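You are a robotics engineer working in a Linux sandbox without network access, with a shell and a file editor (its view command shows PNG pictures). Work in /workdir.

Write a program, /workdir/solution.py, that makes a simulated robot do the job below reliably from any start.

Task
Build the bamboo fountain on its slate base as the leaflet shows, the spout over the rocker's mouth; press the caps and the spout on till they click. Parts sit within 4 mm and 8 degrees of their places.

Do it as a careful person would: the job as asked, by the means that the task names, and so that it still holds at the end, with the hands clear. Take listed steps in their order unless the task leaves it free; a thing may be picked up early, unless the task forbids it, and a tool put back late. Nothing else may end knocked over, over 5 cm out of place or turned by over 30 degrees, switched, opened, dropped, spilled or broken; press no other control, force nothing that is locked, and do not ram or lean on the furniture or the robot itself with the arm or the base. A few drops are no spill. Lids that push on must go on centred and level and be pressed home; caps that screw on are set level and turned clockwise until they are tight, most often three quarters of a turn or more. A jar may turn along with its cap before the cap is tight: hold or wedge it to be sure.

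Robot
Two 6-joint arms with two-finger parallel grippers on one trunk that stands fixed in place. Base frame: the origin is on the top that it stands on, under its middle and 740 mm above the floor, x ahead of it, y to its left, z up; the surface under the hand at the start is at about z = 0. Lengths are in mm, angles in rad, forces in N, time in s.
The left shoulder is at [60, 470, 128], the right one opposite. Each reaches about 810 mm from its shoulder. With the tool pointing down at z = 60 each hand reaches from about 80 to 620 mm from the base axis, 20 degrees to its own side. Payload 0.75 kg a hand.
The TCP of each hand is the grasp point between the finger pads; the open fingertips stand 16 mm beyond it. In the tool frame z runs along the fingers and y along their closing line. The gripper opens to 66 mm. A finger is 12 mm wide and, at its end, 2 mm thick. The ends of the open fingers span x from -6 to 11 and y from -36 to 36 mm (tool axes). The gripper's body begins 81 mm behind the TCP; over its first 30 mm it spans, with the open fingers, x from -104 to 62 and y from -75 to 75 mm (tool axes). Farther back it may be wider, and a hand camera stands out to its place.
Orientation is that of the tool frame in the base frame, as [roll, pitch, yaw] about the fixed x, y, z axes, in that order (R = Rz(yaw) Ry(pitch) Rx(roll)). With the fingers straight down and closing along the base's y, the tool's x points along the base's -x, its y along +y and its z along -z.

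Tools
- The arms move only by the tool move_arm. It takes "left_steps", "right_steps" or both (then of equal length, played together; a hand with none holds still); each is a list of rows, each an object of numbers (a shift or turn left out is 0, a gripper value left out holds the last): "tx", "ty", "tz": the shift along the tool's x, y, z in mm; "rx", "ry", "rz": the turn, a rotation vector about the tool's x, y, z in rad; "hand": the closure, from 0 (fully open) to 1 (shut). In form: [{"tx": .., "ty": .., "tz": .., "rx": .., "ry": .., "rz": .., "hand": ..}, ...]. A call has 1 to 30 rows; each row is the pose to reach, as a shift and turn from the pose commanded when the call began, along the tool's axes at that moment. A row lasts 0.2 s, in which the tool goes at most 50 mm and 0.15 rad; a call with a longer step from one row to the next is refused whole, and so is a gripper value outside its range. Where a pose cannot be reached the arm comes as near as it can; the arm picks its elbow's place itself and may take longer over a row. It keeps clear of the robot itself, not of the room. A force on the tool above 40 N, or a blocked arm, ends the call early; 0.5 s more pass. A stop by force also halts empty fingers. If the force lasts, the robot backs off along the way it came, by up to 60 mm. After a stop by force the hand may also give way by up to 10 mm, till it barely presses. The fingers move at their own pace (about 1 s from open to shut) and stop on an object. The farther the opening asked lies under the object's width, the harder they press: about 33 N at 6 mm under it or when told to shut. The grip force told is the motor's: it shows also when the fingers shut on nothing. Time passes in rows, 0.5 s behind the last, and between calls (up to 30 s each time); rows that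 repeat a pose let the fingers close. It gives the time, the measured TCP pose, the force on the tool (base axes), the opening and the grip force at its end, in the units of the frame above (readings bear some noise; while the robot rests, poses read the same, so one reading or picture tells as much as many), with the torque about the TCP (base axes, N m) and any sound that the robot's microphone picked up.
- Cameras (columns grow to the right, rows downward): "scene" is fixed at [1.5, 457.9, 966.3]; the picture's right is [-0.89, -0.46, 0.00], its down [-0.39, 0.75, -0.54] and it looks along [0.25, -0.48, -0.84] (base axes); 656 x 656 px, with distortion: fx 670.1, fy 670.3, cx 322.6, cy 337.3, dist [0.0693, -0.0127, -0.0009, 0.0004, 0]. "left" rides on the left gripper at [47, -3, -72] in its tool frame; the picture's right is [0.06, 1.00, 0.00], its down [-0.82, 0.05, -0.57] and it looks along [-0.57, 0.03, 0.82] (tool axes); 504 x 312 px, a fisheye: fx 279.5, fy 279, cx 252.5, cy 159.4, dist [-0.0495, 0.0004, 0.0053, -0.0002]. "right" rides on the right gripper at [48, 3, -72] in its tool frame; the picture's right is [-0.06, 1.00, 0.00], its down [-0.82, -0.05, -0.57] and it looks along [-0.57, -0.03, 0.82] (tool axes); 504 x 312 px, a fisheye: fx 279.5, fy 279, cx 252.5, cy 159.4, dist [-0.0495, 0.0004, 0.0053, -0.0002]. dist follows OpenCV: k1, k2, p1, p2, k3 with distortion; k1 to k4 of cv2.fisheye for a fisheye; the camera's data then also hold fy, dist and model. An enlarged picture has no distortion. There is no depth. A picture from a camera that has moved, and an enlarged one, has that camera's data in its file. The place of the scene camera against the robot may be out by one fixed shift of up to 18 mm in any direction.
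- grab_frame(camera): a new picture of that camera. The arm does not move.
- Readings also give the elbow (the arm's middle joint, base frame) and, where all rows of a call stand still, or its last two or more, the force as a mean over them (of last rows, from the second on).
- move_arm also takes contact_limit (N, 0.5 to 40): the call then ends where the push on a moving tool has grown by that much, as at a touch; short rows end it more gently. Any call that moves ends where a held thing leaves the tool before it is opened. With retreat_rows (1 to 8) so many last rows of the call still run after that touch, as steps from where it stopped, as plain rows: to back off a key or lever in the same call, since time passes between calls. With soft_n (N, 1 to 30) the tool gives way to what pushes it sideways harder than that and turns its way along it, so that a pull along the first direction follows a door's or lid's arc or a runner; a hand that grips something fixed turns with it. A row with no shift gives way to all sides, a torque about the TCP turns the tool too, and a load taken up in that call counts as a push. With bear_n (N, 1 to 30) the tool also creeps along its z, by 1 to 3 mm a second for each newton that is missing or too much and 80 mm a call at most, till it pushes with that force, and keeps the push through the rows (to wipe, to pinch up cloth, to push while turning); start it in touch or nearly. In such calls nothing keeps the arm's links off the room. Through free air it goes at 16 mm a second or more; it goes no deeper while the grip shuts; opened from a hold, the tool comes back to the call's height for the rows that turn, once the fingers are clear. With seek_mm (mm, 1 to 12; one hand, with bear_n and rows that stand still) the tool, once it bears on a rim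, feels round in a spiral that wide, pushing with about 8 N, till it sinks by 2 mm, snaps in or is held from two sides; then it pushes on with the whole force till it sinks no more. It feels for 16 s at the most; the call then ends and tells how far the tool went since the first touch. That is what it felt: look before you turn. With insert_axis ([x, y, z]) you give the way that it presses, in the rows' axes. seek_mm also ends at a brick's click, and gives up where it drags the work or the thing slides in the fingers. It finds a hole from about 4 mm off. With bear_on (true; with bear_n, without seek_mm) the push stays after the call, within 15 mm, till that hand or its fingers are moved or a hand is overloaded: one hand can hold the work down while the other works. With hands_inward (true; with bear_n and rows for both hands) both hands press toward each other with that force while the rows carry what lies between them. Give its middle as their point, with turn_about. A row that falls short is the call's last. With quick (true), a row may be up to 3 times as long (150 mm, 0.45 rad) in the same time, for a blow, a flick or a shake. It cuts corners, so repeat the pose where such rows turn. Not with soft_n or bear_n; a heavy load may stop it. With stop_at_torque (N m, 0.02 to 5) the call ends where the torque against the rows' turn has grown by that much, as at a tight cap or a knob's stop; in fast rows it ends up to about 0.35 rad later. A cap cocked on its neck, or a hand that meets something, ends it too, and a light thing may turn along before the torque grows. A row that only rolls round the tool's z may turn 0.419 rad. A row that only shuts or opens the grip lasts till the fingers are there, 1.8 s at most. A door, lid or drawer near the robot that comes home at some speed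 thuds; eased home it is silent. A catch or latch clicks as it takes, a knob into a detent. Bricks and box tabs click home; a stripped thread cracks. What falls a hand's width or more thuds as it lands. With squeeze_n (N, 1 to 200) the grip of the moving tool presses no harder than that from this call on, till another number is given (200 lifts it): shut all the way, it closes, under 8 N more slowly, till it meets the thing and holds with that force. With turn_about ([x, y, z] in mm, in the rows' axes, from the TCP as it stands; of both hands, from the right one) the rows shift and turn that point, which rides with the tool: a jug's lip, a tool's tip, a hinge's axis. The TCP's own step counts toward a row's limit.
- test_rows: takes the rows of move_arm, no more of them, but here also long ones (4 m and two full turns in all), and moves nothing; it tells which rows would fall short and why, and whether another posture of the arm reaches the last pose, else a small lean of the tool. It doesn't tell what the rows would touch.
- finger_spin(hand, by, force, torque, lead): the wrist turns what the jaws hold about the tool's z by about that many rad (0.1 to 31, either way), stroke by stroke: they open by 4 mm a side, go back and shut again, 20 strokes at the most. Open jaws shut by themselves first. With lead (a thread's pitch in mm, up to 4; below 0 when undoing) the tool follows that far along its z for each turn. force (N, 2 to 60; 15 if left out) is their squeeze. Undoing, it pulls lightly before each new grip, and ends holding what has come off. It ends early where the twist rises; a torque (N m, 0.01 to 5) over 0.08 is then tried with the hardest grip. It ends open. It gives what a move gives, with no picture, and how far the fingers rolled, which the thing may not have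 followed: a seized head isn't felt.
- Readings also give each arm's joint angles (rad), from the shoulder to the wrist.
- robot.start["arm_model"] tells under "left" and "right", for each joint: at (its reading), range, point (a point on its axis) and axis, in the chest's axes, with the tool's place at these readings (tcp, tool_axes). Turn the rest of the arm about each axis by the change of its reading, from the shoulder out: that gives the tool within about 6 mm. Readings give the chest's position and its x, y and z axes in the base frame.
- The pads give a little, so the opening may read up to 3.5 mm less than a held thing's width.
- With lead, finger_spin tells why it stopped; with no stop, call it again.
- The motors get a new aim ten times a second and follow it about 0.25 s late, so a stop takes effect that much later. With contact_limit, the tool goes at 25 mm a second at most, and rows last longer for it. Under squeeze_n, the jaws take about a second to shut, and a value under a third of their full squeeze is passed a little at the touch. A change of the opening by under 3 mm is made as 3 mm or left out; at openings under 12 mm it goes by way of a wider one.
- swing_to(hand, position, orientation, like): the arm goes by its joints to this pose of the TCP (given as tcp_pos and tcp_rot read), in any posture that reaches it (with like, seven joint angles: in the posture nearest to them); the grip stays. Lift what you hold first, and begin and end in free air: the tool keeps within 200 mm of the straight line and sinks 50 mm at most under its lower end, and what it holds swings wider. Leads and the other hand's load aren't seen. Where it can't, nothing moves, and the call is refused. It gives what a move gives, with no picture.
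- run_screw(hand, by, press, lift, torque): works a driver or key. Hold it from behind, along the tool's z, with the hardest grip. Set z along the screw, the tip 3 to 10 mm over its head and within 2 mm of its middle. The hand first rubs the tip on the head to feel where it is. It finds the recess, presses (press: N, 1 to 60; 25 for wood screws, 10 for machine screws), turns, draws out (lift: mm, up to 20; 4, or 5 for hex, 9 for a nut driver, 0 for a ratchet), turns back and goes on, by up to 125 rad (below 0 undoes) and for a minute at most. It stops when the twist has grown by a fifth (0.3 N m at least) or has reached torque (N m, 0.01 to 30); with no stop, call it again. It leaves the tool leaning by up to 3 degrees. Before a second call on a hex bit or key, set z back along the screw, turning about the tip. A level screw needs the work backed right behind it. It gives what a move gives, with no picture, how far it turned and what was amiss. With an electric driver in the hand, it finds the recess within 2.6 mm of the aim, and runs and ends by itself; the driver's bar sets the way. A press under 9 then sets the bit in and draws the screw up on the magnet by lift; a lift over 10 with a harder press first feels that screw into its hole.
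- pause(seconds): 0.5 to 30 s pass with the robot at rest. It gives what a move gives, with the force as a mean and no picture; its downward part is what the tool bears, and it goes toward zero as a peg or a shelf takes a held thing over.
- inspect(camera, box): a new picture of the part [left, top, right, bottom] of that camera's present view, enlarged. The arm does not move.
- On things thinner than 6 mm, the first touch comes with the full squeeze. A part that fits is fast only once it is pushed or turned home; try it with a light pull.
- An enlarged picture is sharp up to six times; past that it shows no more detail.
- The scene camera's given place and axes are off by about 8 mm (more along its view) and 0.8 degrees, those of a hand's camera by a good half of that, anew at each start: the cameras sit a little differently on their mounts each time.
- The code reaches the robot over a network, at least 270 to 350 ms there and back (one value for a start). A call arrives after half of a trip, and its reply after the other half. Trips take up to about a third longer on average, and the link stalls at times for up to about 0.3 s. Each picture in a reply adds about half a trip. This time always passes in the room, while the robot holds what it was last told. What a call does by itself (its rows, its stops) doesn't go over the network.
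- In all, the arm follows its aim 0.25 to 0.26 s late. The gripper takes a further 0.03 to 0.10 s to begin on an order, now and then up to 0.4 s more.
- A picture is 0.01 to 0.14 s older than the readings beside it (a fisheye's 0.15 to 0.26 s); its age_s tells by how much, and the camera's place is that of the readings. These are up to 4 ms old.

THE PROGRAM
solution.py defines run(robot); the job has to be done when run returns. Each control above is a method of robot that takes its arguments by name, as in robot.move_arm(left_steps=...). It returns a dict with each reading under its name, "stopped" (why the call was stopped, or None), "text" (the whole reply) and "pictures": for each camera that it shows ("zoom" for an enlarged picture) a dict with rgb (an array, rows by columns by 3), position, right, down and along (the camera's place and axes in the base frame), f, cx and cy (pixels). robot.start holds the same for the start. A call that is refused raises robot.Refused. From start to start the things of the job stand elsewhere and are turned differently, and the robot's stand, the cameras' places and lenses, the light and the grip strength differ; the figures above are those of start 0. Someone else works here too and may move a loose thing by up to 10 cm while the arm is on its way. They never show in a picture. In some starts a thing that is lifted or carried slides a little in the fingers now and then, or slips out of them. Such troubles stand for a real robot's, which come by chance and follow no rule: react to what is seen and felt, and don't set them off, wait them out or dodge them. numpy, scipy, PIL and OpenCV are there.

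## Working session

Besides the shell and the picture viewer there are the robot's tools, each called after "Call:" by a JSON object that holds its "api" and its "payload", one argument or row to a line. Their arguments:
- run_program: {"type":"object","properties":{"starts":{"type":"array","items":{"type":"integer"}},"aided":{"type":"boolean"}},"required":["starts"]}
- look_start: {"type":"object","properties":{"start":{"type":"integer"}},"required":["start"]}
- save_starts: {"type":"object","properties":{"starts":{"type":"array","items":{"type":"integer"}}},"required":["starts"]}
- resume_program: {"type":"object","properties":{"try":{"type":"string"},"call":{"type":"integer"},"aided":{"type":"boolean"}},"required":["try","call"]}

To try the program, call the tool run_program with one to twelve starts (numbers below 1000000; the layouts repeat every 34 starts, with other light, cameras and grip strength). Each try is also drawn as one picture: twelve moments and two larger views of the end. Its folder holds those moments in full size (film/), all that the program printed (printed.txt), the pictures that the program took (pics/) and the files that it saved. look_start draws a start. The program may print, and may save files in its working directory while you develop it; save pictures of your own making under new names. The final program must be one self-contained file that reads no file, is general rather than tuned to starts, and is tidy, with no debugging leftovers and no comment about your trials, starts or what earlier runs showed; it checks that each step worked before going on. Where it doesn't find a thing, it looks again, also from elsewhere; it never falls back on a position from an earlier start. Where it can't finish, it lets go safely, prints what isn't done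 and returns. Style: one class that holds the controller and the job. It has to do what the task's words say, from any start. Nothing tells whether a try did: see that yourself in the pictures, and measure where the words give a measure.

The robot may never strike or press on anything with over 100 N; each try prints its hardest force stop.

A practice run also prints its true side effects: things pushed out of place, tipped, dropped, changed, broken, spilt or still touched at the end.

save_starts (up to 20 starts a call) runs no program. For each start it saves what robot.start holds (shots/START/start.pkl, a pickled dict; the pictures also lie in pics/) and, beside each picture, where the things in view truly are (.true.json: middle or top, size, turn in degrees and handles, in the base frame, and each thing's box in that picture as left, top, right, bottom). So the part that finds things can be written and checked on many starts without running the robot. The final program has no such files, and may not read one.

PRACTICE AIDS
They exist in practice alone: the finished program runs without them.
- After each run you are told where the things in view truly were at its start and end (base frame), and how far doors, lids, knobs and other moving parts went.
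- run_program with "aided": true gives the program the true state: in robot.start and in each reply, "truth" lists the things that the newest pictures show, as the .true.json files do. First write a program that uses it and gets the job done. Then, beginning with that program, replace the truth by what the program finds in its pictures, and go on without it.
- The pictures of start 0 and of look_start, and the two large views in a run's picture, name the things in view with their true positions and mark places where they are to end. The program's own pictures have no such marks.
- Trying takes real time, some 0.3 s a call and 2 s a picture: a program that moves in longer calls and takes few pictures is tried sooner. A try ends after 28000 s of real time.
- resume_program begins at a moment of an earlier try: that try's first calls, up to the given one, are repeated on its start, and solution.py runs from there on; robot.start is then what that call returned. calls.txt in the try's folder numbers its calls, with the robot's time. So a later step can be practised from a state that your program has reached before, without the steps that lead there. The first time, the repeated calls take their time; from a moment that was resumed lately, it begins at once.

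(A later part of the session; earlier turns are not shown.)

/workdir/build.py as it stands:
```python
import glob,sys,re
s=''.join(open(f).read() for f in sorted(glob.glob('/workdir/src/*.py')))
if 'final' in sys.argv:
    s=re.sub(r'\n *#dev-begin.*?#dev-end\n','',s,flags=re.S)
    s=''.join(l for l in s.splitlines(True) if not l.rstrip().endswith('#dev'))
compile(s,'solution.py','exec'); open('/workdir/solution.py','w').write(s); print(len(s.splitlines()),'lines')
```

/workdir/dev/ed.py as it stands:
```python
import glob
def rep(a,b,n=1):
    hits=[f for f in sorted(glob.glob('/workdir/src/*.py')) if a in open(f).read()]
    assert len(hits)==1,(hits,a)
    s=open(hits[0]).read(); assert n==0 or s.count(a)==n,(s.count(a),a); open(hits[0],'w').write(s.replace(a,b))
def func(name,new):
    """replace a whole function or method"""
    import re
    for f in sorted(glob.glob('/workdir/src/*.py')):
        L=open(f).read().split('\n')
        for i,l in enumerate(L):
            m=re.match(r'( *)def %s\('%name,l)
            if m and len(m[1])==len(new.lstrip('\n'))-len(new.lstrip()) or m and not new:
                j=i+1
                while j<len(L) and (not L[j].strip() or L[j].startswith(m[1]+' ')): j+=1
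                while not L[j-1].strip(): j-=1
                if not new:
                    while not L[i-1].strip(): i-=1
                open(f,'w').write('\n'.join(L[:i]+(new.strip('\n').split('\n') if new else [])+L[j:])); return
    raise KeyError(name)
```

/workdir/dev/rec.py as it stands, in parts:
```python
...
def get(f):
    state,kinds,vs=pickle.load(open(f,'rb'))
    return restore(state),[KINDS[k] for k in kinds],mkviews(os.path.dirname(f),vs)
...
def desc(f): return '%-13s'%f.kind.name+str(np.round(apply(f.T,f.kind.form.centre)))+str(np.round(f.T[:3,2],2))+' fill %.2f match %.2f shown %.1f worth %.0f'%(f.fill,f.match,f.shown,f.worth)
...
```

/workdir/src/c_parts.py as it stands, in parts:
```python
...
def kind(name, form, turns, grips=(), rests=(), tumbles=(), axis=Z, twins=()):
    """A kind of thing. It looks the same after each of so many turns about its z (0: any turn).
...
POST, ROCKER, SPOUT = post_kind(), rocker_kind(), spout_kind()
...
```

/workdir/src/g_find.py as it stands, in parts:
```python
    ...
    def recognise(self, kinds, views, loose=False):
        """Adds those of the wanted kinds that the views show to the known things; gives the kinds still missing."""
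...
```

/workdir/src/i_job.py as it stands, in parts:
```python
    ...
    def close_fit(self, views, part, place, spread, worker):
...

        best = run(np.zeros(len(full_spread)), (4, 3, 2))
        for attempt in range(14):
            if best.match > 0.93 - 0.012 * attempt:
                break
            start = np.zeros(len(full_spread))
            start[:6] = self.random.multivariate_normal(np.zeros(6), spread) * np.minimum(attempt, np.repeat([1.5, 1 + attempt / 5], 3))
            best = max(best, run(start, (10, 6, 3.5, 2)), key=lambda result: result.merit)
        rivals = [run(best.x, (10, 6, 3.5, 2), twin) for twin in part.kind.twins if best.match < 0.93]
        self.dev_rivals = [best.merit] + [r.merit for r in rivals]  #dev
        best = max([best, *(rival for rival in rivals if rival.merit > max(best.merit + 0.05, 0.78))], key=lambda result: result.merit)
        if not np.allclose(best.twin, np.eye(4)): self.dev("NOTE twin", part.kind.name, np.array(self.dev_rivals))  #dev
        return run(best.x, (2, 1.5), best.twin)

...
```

```bash
cd /workdir && awk -F'[][ ]+' '$2>1215 && $2<1375' runs/014_start5/log.txt | grep -vE "board|findings" | cut -c1-330; echo; awk -F'[][ ]+' '$2>1330 && $2<1355' runs/014_start9/log.txt | cut -c1-330; ls runs/014_start5 | grep -v jpg
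```

```text
[1217.3 c 101]   v097 load cap 0.00/0 0.92/144 0.98/183 0.95/57 strain 1.72
[1217.3 c 101]     grip [ 0.345 -0.54   0.186] [ 0.074 -1.035  0.039] trim [-0.193 -0.19  -1.146] [-0.008  0.071  0.078] tip [-0.182  0.401 -1.122] match 0.94
[1220.7 c 102]   v098 load cap 0.00/0 0.92/147 0.99/183 0.96/60 strain 1.46
[1220.7 c 102]     grip [-0.144  0.403  0.014] [-0.013 -0.129 -0.011] trim [-0.294  0.057  0.391] [ 0.006 -0.089  0.   ] tip [-0.3   -0.37   0.319] match 0.95
[1220.7 c 102]     align [ 0.018 -0.038  2.69 ] 0.16 [[-0.3, -0.3, -2.4]]
[1228.8 c 102]     lower [(10.0, 0.1, -0.5, 9.4, 1.9), (6.0, 0.5, -0.1, 6.9, 2.8), (2.0, -0.0, -0.7, 1.4, 2.0), (-2.0, 0.9, -0.5, 0.7, 3.3), (-3.0, 2.0, 1.4, 2.0, 4.8)]
[1228.8 c 102]   v099 load cap 0.00/0 0.96/127 0.99/180 0.97/60 strain 1.51
[1228.8 c 102]     grip [-0.156  0.045 -0.003] [-0.04  -0.21  -0.007] trim [-0.769  0.163 -0.675] [-0.014  0.065  0.069] tip [-0.95   0.071 -0.763] match 0.96
[1237.3 c 102]   v100 locate cap 0.93/139 0.95/172 0.99/215 0.95/80 strain 1.4
[1237.3 c 102]     moved [ 0.044 -0.047  1.147] [0.062 0.071 0.058] trim [0.543 0.019 0.787] fill [0.81  0.784 0.938] match 0.95
[1237.3 c 102] RESULT cap [  5.035  36.031 103.147] [1.148 0.002] False
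[1256.0 c 103]   v101 locate cap 0.93/202 0.97/154 0.97/162 0.97/106 strain 1.12
[1256.0 c 103]     moved [-0.045 -0.016  0.044] [-0.061 -0.077 -0.176] trim [-0.12  -0.287 -0.457] fill [0.839 0.952 0.909] match 0.95
[1261.3 c 103]    reply: left None ['heard: snap'] [-0.873  0.588  1.002 -0.012  1.559  0.318]
[1267.6 c 104]   v102 locate cap 0.95/202 0.94/217 0.95/160 0.97/94 strain 1.25
[1267.6 c 104]     moved [ 0.049 -0.113  1.211] [ 0.003  0.073 -0.679] trim [ 0.207 -0.098  0.695] fill [0.85  0.927 0.853] match 0.94
[1267.6 c 104] RESULT cap [  5.112  36.036 103.211] [1.217 0.001] True
[1267.6 c 104] PLAN cap right final cost 0.68 pad [ 0.  0. 12.] z [-0.164 -0.675 -0.719] [ 0.359  0.609 -0.707] 54 54
[1278.9 c 105]   v103 locate cap 0.33/194 0.00/0 0.47/184 0.00/0 strain 5.11
[1278.9 c 105]     moved [ 7.095 -4.6   -0.774] [-9.17  -2.388 -3.754] trim [0.414 1.972 2.606] fill [0.958 0.    0.828] match 0.4
[1278.9 c 106] FIND AGAIN ['cap'] [ 386.345 -419.361   17.536]
[1296.6 c 108] search 104 3 views; MB 275
[1296.6 c 108] found cap [ 396.  -413.8   10.6] z [0.02 0.   1.  ] fill 0.89 match 0.76 shown 3.0
[1296.6 c 108] PLAN cap right final cost 0.23 pad [ 0.  0. 12.] z [ 0.088 -0.242 -0.966] [ 0.131  0.223 -0.966] 54 54
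[1304.1 c 109]   v105 locate cap 0.88/165 0.00/0 0.88/214 0.00/0 strain 1.22
[1304.1 c 109]     moved [-0.435 -0.283  0.071] [ 0.297 -0.929  2.637] trim [-0.164  1.381  0.08 ] fill [0.937 0.    0.789] match 0.87
[1313.8 c 109]   gripped cap 34.4 of 36 32.2 [[-0.5, 0.2, 0.0], [0.8, -0.5, 1.1], [1.5, -2.0, -0.1], [0.1, -0.2, 1.2]]
[1321.8 c 110]   v106 load cap 0.00/0 0.86/105 0.97/171 0.00/0 strain 2.28
[1321.8 c 110]     grip [ 0.788 -0.41  -1.453] [-0.029 -0.241 -0.012] trim [ 0.102 -0.714 -0.929] [-0.008  0.204 -0.003] tip [-0.171 -1.866  0.271] match 0.91
[1327.7 c 110]   v107 load cap 0.00/0 0.89/108 0.98/171 1.00/7 strain 1.9
[1327.7 c 110]     grip [ 0.082 -0.072  0.372] [-0.104  0.119  0.029] trim [0.031 0.009 0.5  ] [ 0.022 -0.05  -0.01 ] tip [ 0.091 -0.013  0.119] match 0.93
[1327.7 c 110]     align [ 0.667  0.407 -0.536] 0.23 [[-1.4, -0.1, -8.7], [-1.1, -1.5, 0.0], [-0.6, -0.4, 0.7]]
[1336.0 c 110]     lower [(9.5, 0.7, 0.5, 8.2, 1.9), (5.5, 0.9, 1.1, 6.2, 2.7), (1.5, 0.6, 0.5, 2.1, 1.8), (-2.5, 0.8, 0.9, 2.1, 4.0), (-3.0, 0.7, 0.7, 1.1, 5.6)]
[1336.0 c 111]   v108 load cap 0.00/0 0.92/111 0.97/173 1.00/18 strain 1.99
[1336.0 c 111]     grip [ 0.073  0.349 -0.062] [0.104 0.058 0.014] trim [ 0.36  -0.159 -0.017] [ 0.011 -0.005 -0.003] tip [ 0.026 -0.07   0.026] match 0.93
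[1344.3 c 111]   v109 locate cap 0.90/59 0.94/204 0.93/215 1.00/21 strain 2.67
[1344.3 c 111]     moved [0.465 0.759 1.266] [-0.064  0.126 -2.877] trim [-0.657  1.436 -1.26 ] fill [0.716 0.806 0.966] match 0.92
[1344.3 c 111] RESULT cap [  4.249 -35.565 103.266] [1.547 0.002] False
[1356.8 c 112]   v110 locate cap 0.91/203 0.93/175 0.96/182 1.00/281 strain 1.37
[1356.8 c 112]     moved [-0.027  0.275 -0.121] [-0.12  -0.286  1.098] trim [-0.377 -0.638  0.375] fill [0.928 0.928 0.685] match 0.92
[1363.9 c 112]     push 9 [-0.333 -0.211 -0.001] [1.7, -2.7, 11.2]
[1365.4 c 112]     push 14 [-0.333 -0.211 -0.001] [-0.5, 1.9, 16.5]
[1366.8 c 112]    reply: left None ['heard: snap'] [-0.991  0.421  1.283 -0.012  1.452  0.204]
[1366.8 c 112]     push 19 [-0.637  0.252 -1.192] [3.6, -4.9, 22.0]
[1372.5 c 113]   v111 locate cap 0.92/203 0.95/217 0.92/183 1.00/270 strain 1.27
[1372.5 c 113]     moved [ 0.406  0.389 -0.076] [-0.116 -0.103  0.009] trim [ 0.062  0.335 -0.519] fill [0.913 0.892 0.748] match 0.93
[1372.5 c 113] RESULT cap [  4.629 -35.578 101.924] [0.567 0.003] True
[1372.5 c 116] PLAN spout left [ 67. 173.  15.] cost 7.14 pad [ 0.   0.  40.5] z [ 0.051  0.163 -0.985] [-0.113 -0.113 -0.987] 48 48

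[1336.0 c 109]   v110 load cap 0.84/37 0.95/130 0.97/189 1.00/260 strain 1.7
[1336.0 c 109]     grip [ 0.57   0.21  -0.096] [ 0.057 -0.034 -0.054] trim [1.095 0.309 0.444] [ 0.036 -0.161  0.024] tip [0.619 0.066 0.537] match 0.93
[1336.0 c 109]     align [0.008 0.465 0.978] 0.11 [[0.4, -0.8, -8.4], [0.6, -0.4, -3.0], [0.4, -0.8, -3.0], [0.6, -0.4, -0.4]]
[1343.5 c 109]     lower [(10.0, 0.0, 0.4, 13.5, 2.8), (6.0, -0.6, -0.6, 3.0, 0.6), (2.0, -0.3, -0.2, 3.5, 2.7), (-2.0, 0.1, 0.4, 0.9, 5.0), (-3.0, 0.5, 1.2, 1.1, 11.6)]
[1343.5 c 110]   v111 load cap 0.94/44 0.92/125 0.97/189 1.00/250 strain 1.41
[1343.5 c 110]     grip [-0.302 -0.016  0.042] [-0.017  0.405  0.069] trim [-0.38  -0.276  0.053] [ 0.031  0.023 -0.147] tip [-0.234 -0.116  0.008] match 0.93
[1348.5 c 110]    reply: right None ['heard: snap'] [1.033 0.599 1.03  0.009 1.552 0.262]
[1353.1 c 110]   v112 locate cap 0.92/186 0.92/185 0.90/216 0.99/270 strain 1.4
[1353.1 c 110]     moved [0.277 0.41  1.086] [-0.059  0.01  -0.095] trim [-0.548  0.065  0.399] fill [0.929 0.546 0.976] match 0.9
[1353.1 c 110] RESULT cap [  4.601 -35.724 103.086] [1.194 0.001] True
[1353.1 c 113] PLAN spout left [427. 513.   0.] cost 4.6 pad [ 0.   0.  40.5] z [ 0.417  0.562 -0.714] [-0.225  0.67  -0.707] 48 48
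calls.txt
film
film.png
fits.pkl
log.txt
moves.txt
pics
printed.txt
search025.pkl
search104.pkl
solution.py
```

```bash
cat /tmp/bash_jobs.1000/12f3947e548f/stdout /tmp/bash_jobs.1000/12f3947e548f/stderr | cut -c1-150
```

```text
_start12 52 locate rail        0.12 [0.08]  False
_start16 109 locate_load post        0.65 [0.62 0.7  0.74 0.73 0.72 0.67 0.49 0.45]  True
_start16 128 locate rocker seated 0.83 [0.81 0.83 0.39 0.51]  True
_start16 129 locate rocker        0.41 [0.37 0.33 0.56 0.6 ]  False
_start16 151 locate_load rocker        0.81 [0.74 0.82 0.48 0.42] TWIN True
_start16 166 locate_load rocker        0.88 [0.88 0.88 0.51 0.51]  True
_start19 64 locate_load collar        0.77 [0.77]  True
_start19 132 locate spout seated 0.75 [0.73 0.42]  True
4_start4 29 locate post        0.91 [0.89 0.58 0.59 0.59 0.59 0.89 0.75 0.88]  True
4_start4 82 locate bowl seated 0.94 [0.51 0.92] TWIN True
4_start4 83 locate bowl        0.96 [0.56 0.92] TWIN True
4_start4 84 locate bowl seated 0.77 [0.53 0.69]  True
4_start4 85 locate bowl        0.95 [0.4 0.9] TWIN True
4_start4 99 locate post        0.93 [0.91 0.51 0.52 0.5  0.56 0.91 0.74 0.9 ]  True
4_start4 104 locate rocker        0.41 [0.36 0.35 0.31 0.31]  False
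4_start4 145 locate post seated 0.91 [0.89 0.7  0.58 0.66 0.64 0.91 0.86 0.9 ]  True
4_start4 150 locate spout seated 0.79 [0.78 0.46]  True
4_start5 66 locate stone        0.78 [0.79 0.42]  True
4_start5 85 locate post        0.89 [0.88 0.57 0.56 0.56 0.57 0.79 0.82 0.88]  True
4_start5 103 locate cap        0.40 [0.39 0.34]  False
4_start5 137 locate spout seated 0.72 [0.74 0.44]  True
4_start6 81 locate post        0.32 [0.26 0.2  0.18 0.19 0.18 0.25 0.23 0.24]  False
4_start6 128 locate rail seated 0.79 [0.78]  True
4_start6 133 locate post seated 0.90 [0.89 0.72 0.69 0.72 0.72 0.89 0.87 0.91]  True
4_start7 73 locate_load stone        0.74 [0.77 0.52]  True
4_start7 74 locate_load stone        0.78 [0.8  0.53]  True
4_start7 116 locate_load rocker        0.95 [0.79 0.84 0.66 0.52]  True
4_start8 65 locate stone        0.73 [0.83 0.47]  True
4_start8 119 locate rail seated 0.78 [0.74]  True
4_start8 129 locate spout seated 0.78 [0.74 0.42]  True
4_start9 34 locate medium cane        0.81 [0.8  0.79]  True
4_start9 71 locate stone        0.77 [0.43 0.84] TWIN True
4_start9 73 locate stone        0.77 [0.78 0.59]  True
4_start9 91 locate post        0.88 [0.84 0.54 0.58 0.54 0.51 0.84 0.74 0.73]  True
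('bowl', 'locate') 29 [0.77 0.93 0.96 0.98]
('bowl', 'locate_load') 34 [0.93 0.96 0.98 0.98]
('cap', 'locate') 71 [0.4  0.88 0.91 0.95]
('cap', 'locate_load') 44 [0.87 0.91 0.93 0.96]
('collar', 'locate') 27 [0.8  0.87 0.94 0.98]
('collar', 'locate_load') 29 [0.77 0.82 0.88 0.94]
('column', 'locate') 25 [0.91 0.95 0.97 0.99]
('column', 'locate_load') 29 [0.86 0.95 0.97 0.98]
('long cane', 'locate') 25 [0.91 0.92 0.95 0.97]
('long cane', 'locate_load') 29 [0.9  0.91 0.93 0.95]
('longest cane', 'locate') 25 [0.87 0.92 0.94 0.96]
('longest cane', 'locate_load') 33 [0.84 0.91 0.93 0.95]
('medium cane', 'locate') 25 [0.81 0.88 0.94 0.96]
('medium cane', 'locate_load') 34 [0.86 0.9  0.92 0.94]
('post', 'locate') 71 [0.32 0.89 0.95 0.97]
('post', 'locate_load') 82 [0.65 0.9  0.94 0.96]
('rail', 'locate') 37 [0.12 0.83 0.96 0.98]
('rail', 'locate_load') 37 [0.88 0.9  0.98 0.99]
('rocker', 'locate') 46 [0.41 0.85 0.89 0.93]
('rocker', 'locate_load') 83 [0.81 0.87 0.91 0.94]
('short cane', 'locate') 25 [0.88 0.89 0.93 0.97]
('short cane', 'locate_load') 45 [0.85 0.86 0.91 0.94]
('spout', 'locate') 52 [0.72 0.81 0.88 0.94]
('spout', 'locate_load') 35 [0.86 0.88 0.92 0.96]
('stone', 'locate') 26 [0.73 0.77 0.9  0.94]
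('stone', 'locate_load') 27 [0.74 0.82 0.9  0.93]
44

real	10m45.968s
user	10m44.463s
sys	0m0.968s
```

```bash
cd /workdir/dev && cat > e3.py <<'EOF'
from ed import *
rep("for twin in part.kind.twins if best.match < 0.93]","for twin in part.kind.twins if best.match < 0.93 and not worker.held]")
EOF
python e3.py; cat > t4.py <<'EOF'
from rec import *
np.set_printoptions(precision=2,suppress=True,linewidth=200)
for f in sorted(glob.glob('/workdir/runs/'+sys.argv[1])):
    b,kinds,views=get(f); L=[]
    b.dev=lambda *a:L.append(a)
    def found(x):
        odd=x.kind is not POST and abs(x.T[2,2]-1)>0.1 or x.match<0.85 or len(L[-1][2]) and L[-1][2].max()>L[-1][1]-0.04 and x.kind is not POST or x.kind is POST and x.match>L[-1][1]
        if odd: print('  ',desc(x),'first %.2f'%L[-1][1],L[-1][2])
    b.dev_found=found
    print(f[14:]); t=time.time()
    print('   missing',[k.name for k in b.recognise(kinds,views)],round(time.time()-t),flush=True)
EOF
export OMP_NUM_THREADS=1; time python t4.py '014*/search*.pkl'
```

```text
014_start12/search025.pkl
   spout        [504. 347.  12.][ 0.12 -0.99  0.01] fill 0.95 match 0.93 shown 1.9 worth 151 first 0.93 [0.77]
   bowl         [ 374. -414.   15.][-0.  0.  1.] fill 0.87 match 0.90 shown 2.9 worth 149 first 0.90 [0.88]
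   medium cane  [272. 403.  48.][0. 0. 1.] fill 0.87 match 0.80 shown 3.2 worth 45 first 0.80 [0.75]
   short cane   [ 244. -110.   33.][-0.07  0.08  0.99] fill 0.86 match 0.76 shown 4.0 worth 35 first 0.76 [0.71]
   collar       [198. -66.   7.][ 0.02 -0.02  1.  ] fill 0.69 match 0.80 shown 3.0 worth 29 first 0.80 []
   missing [] 23
014_start12/search053.pkl
   missing [] 0
014_start16/search025.pkl
   rocker       [ 394. -220.   15.][-0.01  0.    1.  ] fill 0.95 match 0.88 shown 1.6 worth 257 first 0.88 [0.86 0.56 0.53]
   spout        [462. 114.  12.][0.71 0.7  0.04] fill 0.95 match 0.85 shown 3.0 worth 127 first 0.85 [0.65]
   stone        [ 290. -211.   18.][-0.01 -0.    1.  ] fill 1.00 match 0.81 shown 1.0 worth 121 first 0.81 [0.77]
   collar       [ 208. -140.    7.][0.01 0.01 1.  ] fill 0.89 match 0.81 shown 3.0 worth 60 first 0.81 []
   cap          [145. -74.  11.][ 0. -0.  1.] fill 0.84 match 0.76 shown 4.0 worth 59 first 0.76 [0.6]
   cap          [ 159. -342.   11.][0.   0.01 1.  ] fill 0.81 match 0.74 shown 2.0 worth 51 first 0.74 [0.64]
   short cane   [439. 482.  33.][-0. -0.  1.] fill 0.89 match 0.80 shown 4.0 worth 41 first 0.80 [0.63]
   missing [] 30
014_start16/search130.pkl
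   missing [] 1
014_start19/search025.pkl
   rocker       [ 475. -280.   15.][-0.03  0.01  1.  ] fill 0.94 match 0.93 shown 2.4 worth 277 first 0.93 [0.9  0.57 0.51]
   spout        [413. 291.  12.][0.03 1.   0.01] fill 0.95 match 0.91 shown 3.7 worth 146 first 0.91 [0.61]
   stone        [ 389. -123.   19.][-0.   -0.01  1.  ] fill 0.98 match 0.84 shown 3.0 worth 141 first 0.84 [0.68]
   collar       [ 236. -425.    6.][-0.02 -0.    1.  ] fill 0.89 match 0.83 shown 2.0 worth 63 first 0.83 []
   medium cane  [255. 375.  48.][0. 0. 1.] fill 0.87 match 0.82 shown 3.3 worth 46 first 0.82 [0.74]
   short cane   [522. 265.  33.][0.   0.01 1.  ] fill 0.84 match 0.76 shown 4.0 worth 33 first 0.76 [0.68]
   missing [] 29
014_start4/search025.pkl
   bowl         [ 351. -262.   18.][ 0.01 -0.01 -1.  ] fill 0.90 match 0.99 shown 1.8 worth 195 first 0.99 [0.88]
   stone        [ 215. -111.   18.][-0.    0.01  1.  ] fill 0.99 match 0.80 shown 2.7 worth 129 first 0.80 [0.62]
   spout        [130. 208.  12.][0.82 0.58 0.02] fill 0.95 match 0.81 shown 3.2 worth 115 first 0.81 [0.59]
   cap          [ 101. -280.   11.][0.01 0.   1.  ] fill 0.92 match 0.84 shown 2.8 worth 92 first 0.84 [0.65]
   cap          [ 263. -235.   11.][0. 0. 1.] fill 0.79 match 0.84 shown 1.5 worth 62 first 0.84 [0.68]
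   collar       [177. 119.   6.][0.01 0.01 1.  ] fill 0.93 match 0.78 shown 3.0 worth 61 first 0.78 []
   short cane   [226. 153.  33.][-0. -0.  1.] fill 0.93 match 0.78 shown 2.0 worth 44 first 0.78 [0.68]
   medium cane  [309. 388.  48.][ 0. -0.  1.] fill 0.74 match 0.80 shown 3.3 worth 29 first 0.80 [0.72]
   missing [] 25
014_start4/search086.pkl
   missing [] 1
014_start4/search105.pkl
   missing [] 1
014_start5/search025.pkl
   rocker       [ 496. -213.   16.][-0.01 -0.    1.  ] fill 0.95 match 0.89 shown 2.2 worth 259 first 0.89 [0.87 0.58 0.59]
   stone        [  65. -313.   19.][ 0.   -0.01  1.  ] fill 0.97 match 0.81 shown 3.0 worth 131 first 0.81 [0.71]
   spout        [484. 267.  12.][-0.98  0.19 -0.02] fill 0.98 match 0.77 shown 3.2 worth 111 first 0.77 [0.57]
   collar       [161.  78.   6.][0.01 0.02 1.  ] fill 0.92 match 0.80 shown 2.0 worth 62 first 0.80 []
   short cane   [249. 139.  32.][0.   0.01 1.  ] fill 0.82 match 0.80 shown 2.5 worth 34 first 0.80 [0.65]
   cap          [ 389. -409.   18.][0.24 0.97 0.02] fill 0.62 match 0.70 shown 1.0 worth 17 first 0.70 [0.71]
   missing [] 30
014_start5/search104.pkl
   cap          [ 396. -414.   11.][0.02 0.   1.  ] fill 0.89 match 0.76 shown 3.0 worth 69 first 0.76 [0.66]
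   missing [] 0
014_start6/search025.pkl
   rocker       [ 467. -302.   15.][ 0.02 -0.01  1.  ] fill 0.97 match 0.88 shown 2.3 worth 268 first 0.88 [0.86 0.55 0.52]
   stone        [ 255. -499.   19.][0. 0. 1.] fill 0.99 match 0.79 shown 2.0 worth 127 first 0.79 [0.67]
   spout        [441. 189.  13.][-0.35 -0.94  0.  ] fill 0.97 match 0.83 shown 3.3 worth 126 first 0.83 [0.55]
   cap          [ 177. -373.   11.][0.   0.01 1.  ] fill 0.90 match 0.77 shown 1.0 worth 64 first 0.77 [0.7]
   cap          [ 334. -239.   10.][0.01 0.01 1.  ] fill 0.88 match 0.70 shown 2.7 worth 56 first 0.70 [0.65]
   collar       [ 315. -318.    7.][0.   0.01 1.  ] fill 0.91 match 0.73 shown 3.0 worth 52 first 0.73 []
   medium cane  [287. 256.  48.][-0. -0.  1.] fill 0.87 match 0.85 shown 3.3 worth 50 first 0.85 [0.77]
   missing [] 28
014_start6/search082.pkl
   missing [] 1
014_start7/search025.pkl
   column       [ 407. -349.   49.][0.   0.01 1.  ] fill 0.86 match 0.82 shown 2.0 worth 136 first 0.82 []
   spout        [403. 477.  12.][0.68 0.73 0.01] fill 0.95 match 0.86 shown 3.5 worth 129 first 0.86 [0.74]
   stone        [ 311. -404.   18.][0.   0.04 1.  ] fill 0.99 match 0.77 shown 2.0 worth 120 first 0.77 [0.77]
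   post         [363. 118.  36.][ 0.01 -1.    0.01] fill 0.89 match 0.95 shown 2.2 worth 172 first 0.68 [0.88 0.77 0.95 0.94 0.65 0.63 0.64]
   cap          [ 177. -275.   11.][0.01 0.01 1.  ] fill 0.84 match 0.81 shown 1.5 worth 68 first 0.81 [0.73]
   cap          [ 371. -298.   11.][ 0.01 -0.01  1.  ] fill 0.94 match 0.69 shown 1.8 worth 64 first 0.69 [0.62]
   short cane   [218.  89.  32.][ 0. -0.  1.] fill 0.90 match 0.82 shown 4.0 worth 44 first 0.82 [0.67]
   long cane    [289. 252.  57.][0. 0. 1.] fill 0.80 match 0.84 shown 3.5 worth 43 first 0.84 [0.62]
   medium cane  [288. 298.  48.][0.01 0.   1.  ] fill 0.84 match 0.77 shown 3.3 worth 38 first 0.77 [0.66]
   missing ['collar'] 27
014_start7/search026.pkl
   collar       [ 295. -233.    6.][-0. -0.  1.] fill 0.88 match 0.68 shown 3.2 worth 41 first 0.68 []
   missing [] 2
014_start8/search025.pkl
   rocker       [ 486. -233.   16.][0.01 0.01 1.  ] fill 0.95 match 0.81 shown 3.0 worth 217 first 0.81 [0.75 0.5  0.43]
   spout        [457. 411.  11.][-0.99 -0.13 -0.02] fill 0.98 match 0.87 shown 3.7 worth 140 first 0.87 [0.6]
   stone        [272. -58.  18.][-0.01 -0.01  1.  ] fill 0.98 match 0.75 shown 3.0 worth 114 first 0.75 [0.71]
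   cap          [187. -39.  11.][0.01 0.   1.  ] fill 0.89 match 0.80 shown 3.0 worth 77 first 0.80 [0.7]
   collar       [ 283. -384.    7.][-0.   -0.01  1.  ] fill 0.84 match 0.84 shown 1.0 worth 49 first 0.84 []
   missing [] 31
014_start9/search025.pkl
   spout        [488. 395.  12.][-0.72 -0.69  0.02] fill 0.99 match 0.91 shown 3.7 worth 158 first 0.91 [0.66]
   stone        [203. -83.  15.][-0.03 -0.03 -1.  ] fill 0.99 match 0.84 shown 3.0 worth 145 first 0.84 [0.83]
   cap          [ 258. -458.   11.][-0.01  0.    1.  ] fill 0.86 match 0.85 shown 4.0 worth 78 first 0.85 [0.68]
   long cane    [306. 257.  57.][ 0. -0.  1.] fill 0.87 match 0.83 shown 3.4 worth 54 first 0.83 [0.67]
   medium cane  [309. 303.  48.][ 0. -0.  1.] fill 0.89 match 0.83 shown 3.3 worth 50 first 0.83 [0.75]
   missing ['short cane'] 33
014_start9/search026.pkl
   short cane   [126. 330.  33.][ 0.01 -0.02  1.  ] fill 0.82 match 0.72 shown 4.0 worth 28 first 0.72 [0.75]
   missing [] 2
014_start9/search072.pkl
   stone        [204. -86.  18.][-0.01  0.02  1.  ] fill 0.98 match 0.79 shown 2.9 worth 125 first 0.79 [0.77]
   missing [] 1
014_start9/search114.pkl
   spout        [483. 390.  12.][-0.8  -0.6   0.07] fill 0.99 match 0.91 shown 2.0 worth 159 first 0.91 [0.71]
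   missing [] 0
real	4m32.369s
user	4m20.547s
sys	0m1.153s
```

```bash
cd /workdir && w(){ awk -F'[][ ]+' -v a=$2 -v b=$3 '$2>a && $2<b' runs/014_start$1/log.txt | grep -vE "board|findings" | cut -c1-260; echo; }; w 6 900 1001; w 4 858 925;  w 4 1180 1220; w 12 535 650
```

```text
[ 904.1 c  71]   v076 locate bowl 0.00/0 0.99/251 0.98/326 0.98/236 strain 1.33
[ 904.1 c  71]     moved [0.419 0.434 0.284] [-0.102  0.004  0.472] trim [0.712 0.142 1.013] fill [0.    0.682 0.8  ] match 0.98
[ 904.1 c  71] RESULT bowl [-78.406   0.419  15.284] [0.666 0.002] False
[ 904.1 c  78] PLAN post left [521. 510.  14.] cost 4.17 pad [ 0.  0. 72.] z [ 0.006  0.005 -1.   ] [ 0.001 -0.    -1.   ] 46 46
[ 929.1 c  79]   v077 locate post 0.97/138 0.92/277 0.00/0 0.00/0 strain 1.34
[ 929.1 c  79]     moved [ 0.314 -0.895  0.156] [0.027 0.63  0.157] trim [-0.447  1.16   1.081] fill [0.911 0.961 0.   ] match 0.92
[ 937.3 c  79]   gripped post 26.5 of 28 30.8 [[-0.3, 0.5, 1.4], [-0.7, 0.1, 0.5]]
[ 948.2 c  80]   v078 load post 0.91/114 0.90/203 0.92/112 0.00/0 strain 2.29
[ 948.2 c  80]     grip [-0.002  0.072 -1.801] [ 1.797 -0.445 -0.178] trim [-0.261 -1.572 -1.037] [-0.046  0.034  0.054] tip [-0.668 -1.513  1.262] match 0.9
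[ 951.7 c  80]   v079 load post 0.93/108 0.90/200 0.87/112 0.00/0 strain 1.83
[ 951.7 c  80]     grip [-0.198 -0.231 -0.762] [0.057 0.254 0.087] trim [-0.132 -0.963 -0.031] [ 0.078  0.032 -0.028] tip [ 0.271 -0.785  0.488] match 0.89
[ 951.7 c  80]     align [-0.852 -0.694  6.827] 0.37 [[1.0, -0.1, -6.2]]
[ 958.1 c  80]     lower [(2.0, -0.3, -0.6, 2.3, 3.1), (-2.0, 0.2, -0.4, 0.9, 5.4), (-3.0, 1.1, -0.4, 1.5, 6.0)]
[ 963.6 c  81]   v080 locate post 0.89/195 0.94/278 0.92/171 0.00/0 strain 1.96
[ 963.6 c  81]     moved [-1.481  0.053  0.337] [-0.91  -8.139 -0.017] trim [0.111 0.111 0.426] fill [0.935 0.975 0.924] match 0.91
[ 963.6 c  81] RESULT post [-538.49   161.589   14.419] [1.52  0.143] False
[ 963.6 c  81] PLAN post left final cost 2.93 pad [ 0.  0. 72.] z [ 0.447 -0.321 -0.835] [ 0.837 -0.223 -0.5  ] 37 46
[ 979.0 c  84]   v081 locate post 0.46/234 0.48/194 0.27/82 0.00/0 strain 5.96
[ 979.0 c  84]     moved [  7.472 -17.752  -1.551] [-40.758  72.319  -2.004] trim [ 1.08  -0.333 -1.192] fill [0.798 0.612 0.65 ] match 0.43
[ 979.0 c  84] FIND AGAIN ['post'] [392.633 395.816  14.361]
[ 999.4 c  85] search 82 3 views; MB 272
[ 999.4 c  85] found post [388.6 394.3  14. ] z [-0.48  0.88  0.  ] fill 0.93 match 0.93 shown 2.0
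[ 999.4 c  85] PLAN post left final cost 1.26 pad [ 0.  0. 72.] z [ 0.284 -0.412 -0.866] [ 0.866  0.001 -0.5  ] 46 46

[ 860.7 c  76]   v077 locate cap 0.94/205 0.93/175 0.79/215 0.00/0 strain 2.39
[ 860.7 c  76]     moved [ 0.548  0.624 -0.982] [ 0.25  -0.216  6.584] trim [-0.118  0.388 -0.354] fill [0.884 0.774 0.941] match 0.87
[ 860.7 c  76] RESULT cap [457.733 120.898  -0.981] [1.286 0.006] False
[ 860.7 c  79] PLAN rocker right [ 334. -418.   15.] cost 0.03 pad [32.  0.  1.] z [ 0.008 -0.013 -1.   ] [ 0.  0. -1.] 48 48
[ 869.8 c  80]   v078 locate rocker 0.91/463 0.75/273 0.93/440 0.00/0 strain 4.77
[ 869.8 c  80]     moved [ 0.478  2.013 -1.849] [ 0.309 -0.001 -0.022] trim [-0.418 -0.783  1.436] fill [0.964 0.797 0.984] match 0.88
[ 879.6 c  81]   gripped rocker 28.9 of 30 29.4 [[0.3, -1.0, -0.3], [0.1, -1.6, -2.7], [-0.3, -1.1, -0.5]]
[ 886.8 c  82]   v079 load rocker 0.90/186 0.73/385 0.97/215 0.00/0 strain 2.61
[ 886.8 c  82]     grip [-0.045  0.029 -1.172] [ 1.057  0.364 -0.057] trim [-0.422  0.473 -2.364] [-0.041  0.041  0.113] tip [-0.429  0.558 -1.422] match 0.83
[ 890.9 c  83]   v080 load rocker 0.92/185 0.75/383 0.95/215 0.00/0 strain 1.83
[ 890.9 c  83]     grip [ 0.024 -0.212  0.137] [0.053 0.107 0.019] trim [-0.249  0.204 -0.889] [-0.034  0.002 -0.01 ] tip [-0.173 -0.014 -1.098] match 0.84
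[ 890.9 c  83]     align [-0.843  0.045  4.087] 0.66 [[0.7, -0.1, -5.2]]
[ 897.3 c  83]     lower [(2.0, -0.4, 0.0, 1.1, 2.7), (-2.0, -0.3, -0.2, -1.6, 3.5), (-3.0, -0.1, -0.1, -2.2, 7.0)]
[ 904.0 c  85]   v081 locate rocker 0.86/382 0.64/393 0.90/436 0.00/0 strain 3.28
[ 904.0 c  85]     moved [-1.204 -0.541 -1.585] [ 0.013 -0.649 -0.164] trim [1.512 0.267 1.732] fill [0.986 0.764 0.99 ] match 0.8
[ 904.0 c  85] RESULT rocker [437.066 -16.566  13.543] [2.063 0.012] False
[ 914.9 c  89]   v082 locate bowl 0.48/176 0.43/164 0.85/147 0.00/0 strain 4.01
[ 914.9 c  89]     moved [ 2.676 -0.582  0.712] [2.192 2.556 0.141] trim [ 0.848  1.406 -2.663] fill [0.861 0.755 0.908] match 0.57

[1187.4 c 110]   v104 locate rocker 0.40/399 0.43/425 0.46/400 0.00/0 strain 2.66
[1187.4 c 110]     moved [-4.434  5.833  0.486] [16.478  8.763  0.305] trim [ 1.018  0.073 -1.232] fill [0.776 0.593 0.698] match 0.43
[1187.4 c 110] FIND AGAIN ['rocker'] [ 332.701 -418.642   13.543]
[1217.1 c 111] search 105 3 views; MB 260
[1217.1 c 112] found rocker [ 267.8 -443.    14.9] z [-0.01 -0.    1.  ] fill 0.93 match 0.88 shown 2.67
[1217.1 c 112] PLAN rocker right final cost 0.12 pad [32.  0.  1.] z [ 0.01   0.001 -1.   ] [ 0.003  0.247 -0.969] 48 48

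[ 536.7 c  54]   v046 locate longest cane 0.00/0 0.98/121 1.00/131 0.98/291 strain 1.1
[ 536.7 c  54]     moved [ 0.253 -0.257 -0.05 ] [-0.103  0.079 -0.88 ] trim [-0.552 -0.349  0.281] fill [0.    0.908 0.926] match 0.97
[ 536.7 c  54] RESULT longest cane [40.364 62.17   5.951] [0.364 0.002] False
[ 536.7 c  58] PLAN rail left [  99. -225.    0.] cost 5.43 pad [-48.   0.  10.] z [ 0.494  0.074 -0.866] [ 0.    -0.5   -0.866] 42 42
[ 554.6 c  59]   v047 locate rail 0.85/257 1.00/327 0.00/0 0.00/0 strain 0.39
[ 554.6 c  59]     moved [ 0.036 -0.315 -0.122] [-0.181  0.053  0.002] trim [-0.347 -0.259  0.204] fill [0.613 0.923] match 0.93
[ 563.4 c  59]   gripped rail 23.2 of 24 33.0 [[-1.7, -2.0, 0.2], [-1.5, -1.9, 0.8], [0.2, 0.0, -1.3]]
[ 574.2 c  60]   v048 load rail 0.99/63 0.97/239 0.99/353 0.00/0 strain 1.63
[ 574.2 c  60]     grip [ 2.837 -0.37   0.9  ] [ 0.205  0.734 -0.007] trim [0.157 0.863 0.394] [-0.042 -0.    -0.026] tip [-0.343  2.981 -2.409] match 0.97
[ 578.7 c  60]   v049 load rail 0.97/74 0.96/237 0.98/361 0.00/0 strain 1.45
[ 578.7 c  60]     grip [-2.269  0.625 -1.472] [-0.291 -0.494  0.016] trim [-0.1    0.657 -0.204] [ 0.041 -0.012 -0.04 ] tip [ 0.657 -0.618  2.598] match 0.96
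[ 578.7 c  60]     align [ 0.685 -0.433  6.   ] 0.94 [[1.3, 0.1, -10.4], [-0.1, -0.1, -3.4]]
[ 584.2 c  60]     lower [(2.0, 0.1, -0.7, 2.9, 0.4), (-2.0, 0.3, -0.3, 0.3, 2.5), (-3.0, 0.4, -0.0, 0.1, 1.4)]
[ 589.8 c  60]   v050 locate rail 0.95/125 0.99/322 0.95/411 0.00/0 strain 1.31
[ 589.8 c  60]     moved [ 0.882 -0.091  0.444] [ 0.077 -0.063  0.041] trim [-0.633  0.018 -0.675] fill [0.737 0.854 0.625] match 0.96
[ 589.8 c  60] RESULT rail [ 303.147 -238.661    0.444] [0.992 0.002] False
[ 589.8 c  60] PLAN rail right final cost 0.22 pad [ 0.  0. 10.] z [ 0.001 -0.258 -0.966] [ 0.001  0.259 -0.966] 42 42
[ 611.1 c  61]   v051 locate rail 0.98/268 1.00/342 1.00/363 0.00/0 strain 1.24
[ 611.1 c  61]     moved [ 0.199 -0.43  -0.246] [-0.097  0.039  0.056] trim [-0.066  0.198 -0.704] fill [0.743 0.524 0.703] match 0.99
[ 619.2 c  61]   gripped rail 0.0 of 24 22.8 [[-1.7, -0.1, 0.8], [-1.0, -0.0, -0.7]]
[ 619.2 c  61] SETBACK the fingers missed the rail
[ 624.9 c  62] PLAN rail right final cost 0.23 pad [ 0.  0. 10.] z [ 0.001 -0.259 -0.966] [ 0.001  0.259 -0.966] 42 42
[ 626.9 c  64]   v052 locate rail 0.00/124 0.20/330 0.09/384 0.00/0 strain 4.29
[ 626.9 c  64]     moved [19.762  2.385 -1.193] [-0.347  0.38  -3.888] trim [-0.273 -0.073  0.009] fill [0.009 0.235 0.076] match 0.12
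[ 626.9 c  64] NOTE moved rail
[ 626.9 c  64] FIND AGAIN ['rail'] [  99.805 -225.06     0.198]
[ 645.0 c  65] search 53 2 views; MB 239
[ 645.0 c  65] found rail [ 141.4 -160.8    5.2] z [ 0.04 -0.    1.  ] fill 0.79 match 0.99 shown 2.0
[ 645.0 c  65] PLAN rail right final cost 0.97 pad [ 0.  0. 12.] z [-0.053 -0.257 -0.965] [ 0.001  0.259 -0.966] 42 42
```

```bash
cd /workdir && w(){ awk -F'[][ ]+' -v a=$2 -v b=$3 '$2>a && $2<b' runs/014_start$1/log.txt | grep -vE "board|findings|found" | cut -c1-300; echo; }; w 16 300 500; w 19 560 625 | grep -v reply; for s in 4 5 6 7 8 9 12 16 19; do echo $s lowers $(grep -c " lower " runs/014_start$s/log.txt) grips $(grep -c " gripped " runs/014_start$s/log.txt); done
```

```text
[ 306.0 c  17] search 25 20 views; MB 224
[ 306.0 c  48] PLAN short cane left final cost 0.34 pad [ 0.  0. 52.] z [ 0.459 -0.203 -0.865] [ 0.131 -0.483 -0.866] 30 30
[ 344.5 c  49]   v026 locate short cane 1.00/140 0.86/123 0.98/152 0.61/108 strain 1.27
[ 344.5 c  49]     moved [-0.94  -1.571  0.053] [0.    0.109 0.625] trim [-0.028 -0.492 -0.705] fill [0.983 0.812 0.949] match 0.94
[ 353.6 c  49]   gripped short cane 10.5 of 12 33.3 [[0.5, -0.2, -0.2], [1.6, -1.3, 0.2], [-0.5, 0.7, -0.8]]
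[ 362.8 c  49]   v027 load short cane 1.00/105 0.83/86 0.97/105 0.98/714 strain 1.41
[ 362.8 c  49]     grip [-0.519 -0.059 -0.693] [ 0.103 -0.258 -0.575] trim [-0.465 -0.315 -1.202] [ 0.028  0.126 -0.053] tip [-0.907 -0.716 -0.342] match 0.93
[ 368.4 c  50]   v028 load short cane 1.00/96 0.87/87 0.99/104 0.97/687 strain 1.23
[ 368.4 c  50]     grip [ 0.223  0.083 -0.107] [-0.294 -0.038 -0.51 ] trim [0.164 0.096 0.309] [-0.02   0.037 -0.07 ] tip [0.143 0.297 0.29 ] match 0.94
[ 368.4 c  50]     align [0.936 0.45  1.115] 0.22 [[-0.3, -0.1, -10.1], [-1.1, 0.6, -3.1], [-0.8, -0.2, -0.8]]
[ 375.1 c  50]     lower [(18.0, 1.5, -0.0, 20.5, 3.2), (14.0, 2.0, -1.1, 16.6, 3.3), (10.0, 0.8, -1.5, 14.9, 3.5), (2.0, 1.8, -4.7, 14.6, 9.9)]
[ 381.6 c  50]   v029 load short cane 1.00/93 0.88/96 0.98/100 0.97/685 strain 1.46
[ 381.6 c  50]     grip [ 0.048 -0.019  0.203] [-0.014  6.129 -0.355] trim [ 0.035  0.088 -0.786] [-0.006 -0.028 -0.087] tip [-1.467  5.35  -0.613] match 0.94
[ 381.6 c  50]     align [-1.625  4.962  0.871] 5.98 [[-0.2, 1.3, -3.5], [-0.4, 1.4, -3.4], [-0.1, 0.9, -2.6], [0.2, 0.4, -1.5]]
[ 388.7 c  51]   v030 load short cane 1.00/98 0.81/96 0.96/103 0.98/621 strain 1.55
[ 388.7 c  51]     grip [ 0.003  0.079 -0.294] [-0.349 -0.092 -0.441] trim [ 0.102 -0.613  1.251] [-0.06   0.039  0.067] tip [ 0.128 -0.568  1.487] match 0.91
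[ 388.7 c  51]     align [ 0.722 -1.261  0.337] 0.38 [[1.6, -5.0, -0.9], [0.7, -0.6, 3.2], [0.7, -1.1, 3.3], [-0.4, -1.0, 1.8], [-0.6, 0.7, 1.1]]
[ 391.9 c  51]   v031 load short cane 1.00/100 0.84/95 0.98/103 0.98/644 strain 1.15
[ 391.9 c  51]     grip [-0.294 -0.139 -0.135] [ 0.012  0.083 -0.009] trim [-0.008  0.151 -0.307] [ 0.002 -0.044 -0.022] tip [-0.093  0.036 -0.025] match 0.93
[ 391.9 c  51]     align [-0.523  0.491 -0.735] 0.32 [[-0.7, 1.3, -0.3], [0.4, -0.5, 0.7]]
[ 398.8 c  51]     lower [(17.3, -0.6, 0.7, 18.4, 3.1), (13.3, -1.5, 0.2, 15.1, 0.4), (9.3, 0.5, -0.6, 14.8, 6.6), (2.0, 1.4, -3.5, 14.1, 8.8)]
[ 408.0 c  52]   v032 load short cane 1.00/77 0.83/97 0.92/107 0.98/634 strain 1.43
[ 408.0 c  52]     grip [-0.021  0.214 -0.038] [-0.442  1.994 -0.245] trim [0.936 0.419 0.18 ] [-0.055  0.048  0.058] tip [0.843 2.202 0.283] match 0.9
[ 408.0 c  52]     align [0.982 2.008 0.824] 1.98 [[1.6, -0.1, -4.4], [-0.7, -1.2, -0.5], [1.4, 0.2, -2.0], [0.3, 0.8, -1.9], [0.9, -0.6, -1.0], [-0.1, 0.2, -0.5]]
[ 411.5 c  53]   v033 load short cane 1.00/101 0.82/99 0.97/103 0.98/604 strain 1.24
[ 411.5 c  53]     grip [ 0.103 -0.174  0.52 ] [-0.358  0.188 -0.408] trim [-0.46  -0.104 -0.412] [ 0.065 -0.083 -0.038] tip [-0.506 -0.135 -0.884] match 0.91
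[ 411.5 c  53]     align [-0.842 -0.54  -2.536] 0.51 [[-1.0, -2.0, -0.8], [0.3, 0.4, 1.7]]
[ 418.8 c  53]     lower [(15.5, 0.9, -0.3, 17.1, 2.4), (11.5, 1.3, -0.3, 15.0, 3.9), (7.5, 1.7, -1.0, 13.8, 6.1), (2.0, 1.8, -4.4, 14.4, 8.2)]
[ 423.0 c  54]   v034 load short cane 1.00/95 0.81/101 1.00/102 0.98/622 strain 1.55
[ 423.0 c  54]     grip [-0.511  0.186  0.373] [ 0.078  4.047 -0.228] trim [-0.476  0.525  0.787] [ 0.112  0.147 -0.036] tip [-1.278  3.617  0.967] match 0.92
[ 423.0 c  54]     align [-1.442  3.249  1.791] 3.92 [[-1.2, 1.6, -4.6], [0.2, 0.4, -0.8]]
[ 428.7 c  54]   v035 load short cane 1.00/95 0.80/102 0.96/103 0.98/603 strain 1.4
[ 428.7 c  54]     grip [-0.052 -0.234  0.592] [-0.082 -0.246 -0.097] trim [0.374 0.523 0.263] [ 0.169  0.055 -0.052] tip [ 0.219  0.007 -0.151] match 0.9
[ 428.7 c  54]     align [ 0.537 -0.522 -0.071] 0.31 [[1.4, -3.2, -1.8], [-0.2, -0.8, 1.9], [-0.8, 0.7, -0.3], [-0.3, 0.5, -0.1]]
[ 435.9 c  54]     lower [(17.9, 0.4, -1.5, 22.2, 2.3), (13.9, 1.3, -0.8, 17.0, 2.8), (9.9, 0.6, -0.8, 14.8, 3.7), (2.0, 1.3, -2.9, 14.2, 8.1)]
[ 443.6 c  55]   v036 load short cane 0.99/98 0.88/104 0.98/102 0.99/608 strain 1.28
[ 443.6 c  55]     grip [-0.02   0.001  0.388] [-0.257  3.065 -0.02 ] trim [-0.441 -0.549  0.373] [ 0.042  0.029 -0.05 ] tip [-0.841  2.001  0.144] match 0.94
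[ 443.6 c  55]     align [-0.234  2.527  1.012] 3.11 [[-0.6, -0.6, -2.8], [0.6, -1.2, 0.2], [-0.3, -1.1, -1.2], [-1.4, 0.7, -2.2], [-0.6, -0.5, -0.9]]
[ 448.0 c  55]   v037 load short cane 1.00/92 0.85/106 0.99/104 0.99/583 strain 1.19
[ 448.0 c  55]     grip [ 0.306  0.284 -0.231] [-0.377 -0.072 -0.322] trim [0.187 0.081 0.11 ] [ 0.057  0.051 -0.044] tip [0.382 0.514 0.055] match 0.93
[ 448.0 c  55]     align [-0.039  0.385 -0.925] 0.16 [[0.2, -2.5, -1.0], [0.6, 1.1, 0.6], [0.4, 0.1, 1.0]]
[ 454.8 c  55]     lower [(17.1, 0.5, -0.9, 19.2, 1.8), (13.1, 0.4, -1.1, 16.1, 2.6), (9.1, 0.7, -1.6, 16.1, 5.0), (2.0, 1.9, -2.6, 14.5, 9.0)]
[ 456.4 c  55] SETBACK the short cane does not go in
[ 459.6 c  55] PLAN short cane left final cost 0.31 pad [-0.441 -0.16  52.738] z [ 0.325 -0.644 -0.693] [ 0.471 -0.529 -0.706] None 30.0
[ 474.3 c  56]   v038 load short cane 1.00/96 0.95/109 1.00/96 0.99/636 strain 1.65
[ 474.3 c  56]     grip [-0.697 -0.238  0.134] [0.181 3.093 0.045] trim [-0.515  0.956 -0.931] [-0.011  0.108 -0.021] tip [-2.373  2.42  -0.488] match 0.96
[ 486.3 c  56]   v039 load short cane 1.00/101 0.94/108 0.98/100 1.00/533 strain 1.72
[ 486.3 c  56]     grip [-0.008  0.192 -0.237] [-0.313 -0.073 -0.147] trim [-0.122 -0.776  0.933] [-0.067  0.019  0.009] tip [ 0.005 -0.578  1.103] match 0.96
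[ 486.3 c  56]     align [ 0.618 -1.59   3.156] 0.33 [[-0.0, -0.2, -8.2], [0.7, 0.7, -3.0], [0.9, 0.6, -0.7], [1.3, 0.1, -0.1], [1.2, -0.4, 0.1], [1.2, -0.4, 0.1], [1.3, -0.3, -0.3]]
[ 489.1 c  57]   v040 load short cane 1.00/99 0.95/105 0.99/97 0.99/528 strain 1.47
[ 489.1 c  57]     grip [-0.166 -0.277 -0.099] [-0.173  0.05  -0.185] trim [-0.187 -0.054 -0.038] [ 0.033 -0.065 -0.029] tip [-0.347 -0.21   0.152] match 0.96
[ 489.1 c  57]     align [ 0.349 -0.175  1.233] 0.18 [[-0.6, 1.6, -3.2], [-0.7, -0.0, -1.1]]
[ 495.9 c  57]     lower [(18.0, 1.1, -0.7, 19.3, 4.1), (14.0, 0.5, -0.7, 16.1, 4.5), (10.0, 0.9, -1.4, 15.3, 6.0), (2.0, 2.3, -3.8, 14.3, 8.0)]

[ 562.0 c  60]     lower [(18.0, -0.7, -0.7, 19.0, 3.3), (14.0, -0.1, -0.5, 16.0, 3.3), (10.0, 0.1, 0.3, 11.8, 2.0), (2.0, -0.3, 1.0, 2.3, 1.3), (-2.0, 0.7, -0.5, 0.1, 2.9), (-3.0, 0.5, -0.3, 0.2, 2.9)]
[ 562.0 c  60]   v046 load longest cane 1.00/135 0.98/56 0.96/88 0.92/590 strain 1.4
[ 562.0 c  60]     grip [-0.206  0.334 -0.462] [-0.091 -0.229 -0.246] trim [-0.691  0.224 -0.687] [ 0.042  0.185 -0.051] tip [-0.311 -0.008 -0.226] match 0.97
[ 569.5 c  61]   v047 locate longest cane 1.00/189 1.00/71 1.00/132 0.92/590 strain 1.03
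[ 569.5 c  61]     moved [ 0.166 -0.208 -0.059] [-0.06  -0.012  0.528] trim [ 0.293  0.256 -0.137] fill [0.955 0.938 0.875] match 0.99
[ 569.5 c  61] RESULT longest cane [40.268 62.183  5.941] [0.273 0.001] False
[ 569.5 c  65] PLAN rail left [498. 598.   0.] cost 6.88 pad [-48.   0.  12.] z [-0.692 -0.144 -0.708] [-0.405  0.58  -0.707] 42 42
[ 586.9 c  66]   v048 locate rail 1.00/76 0.98/289 0.95/266 0.00/0 strain 2.0
[ 586.9 c  66]     moved [0.109 0.429 0.258] [-2.105 -0.643 -0.087] trim [1.075 0.308 0.299] fill [0.774 0.424 0.741] match 0.96
[ 602.8 c  66]   gripped rail 22.8 of 24 33.5 [[0.1, 0.2, 1.1], [-7.5, -2.9, -9.1], [-7.8, -2.6, -8.9], [-7.8, -2.6, -8.9], [-7.8, -2.6, -8.9], [-7.8, -2.6, -8.9], [-7.8, -2.6, -8.9], [-7.8, -2.6, -8.9]]
[ 621.2 c  66]   v049 load rail 1.00/343 1.00/226 0.91/242 0.00/0 strain 1.27
[ 621.2 c  66]     grip [ 0.345 -0.13  -0.287] [-0.7    0.497 -0.217] trim [0.991 0.178 0.445] [ 0.182  0.101 -0.019] tip [ 0.795 -0.595  0.133] match 0.97

4 lowers 20 grips 19
5 lowers 18 grips 18
6 lowers 19 grips 18
7 lowers 20 grips 19
8 lowers 17 grips 17
9 lowers 20 grips 17
12 lowers 17 grips 18
16 lowers 27 grips 20
19 lowers 18 grips 17
```

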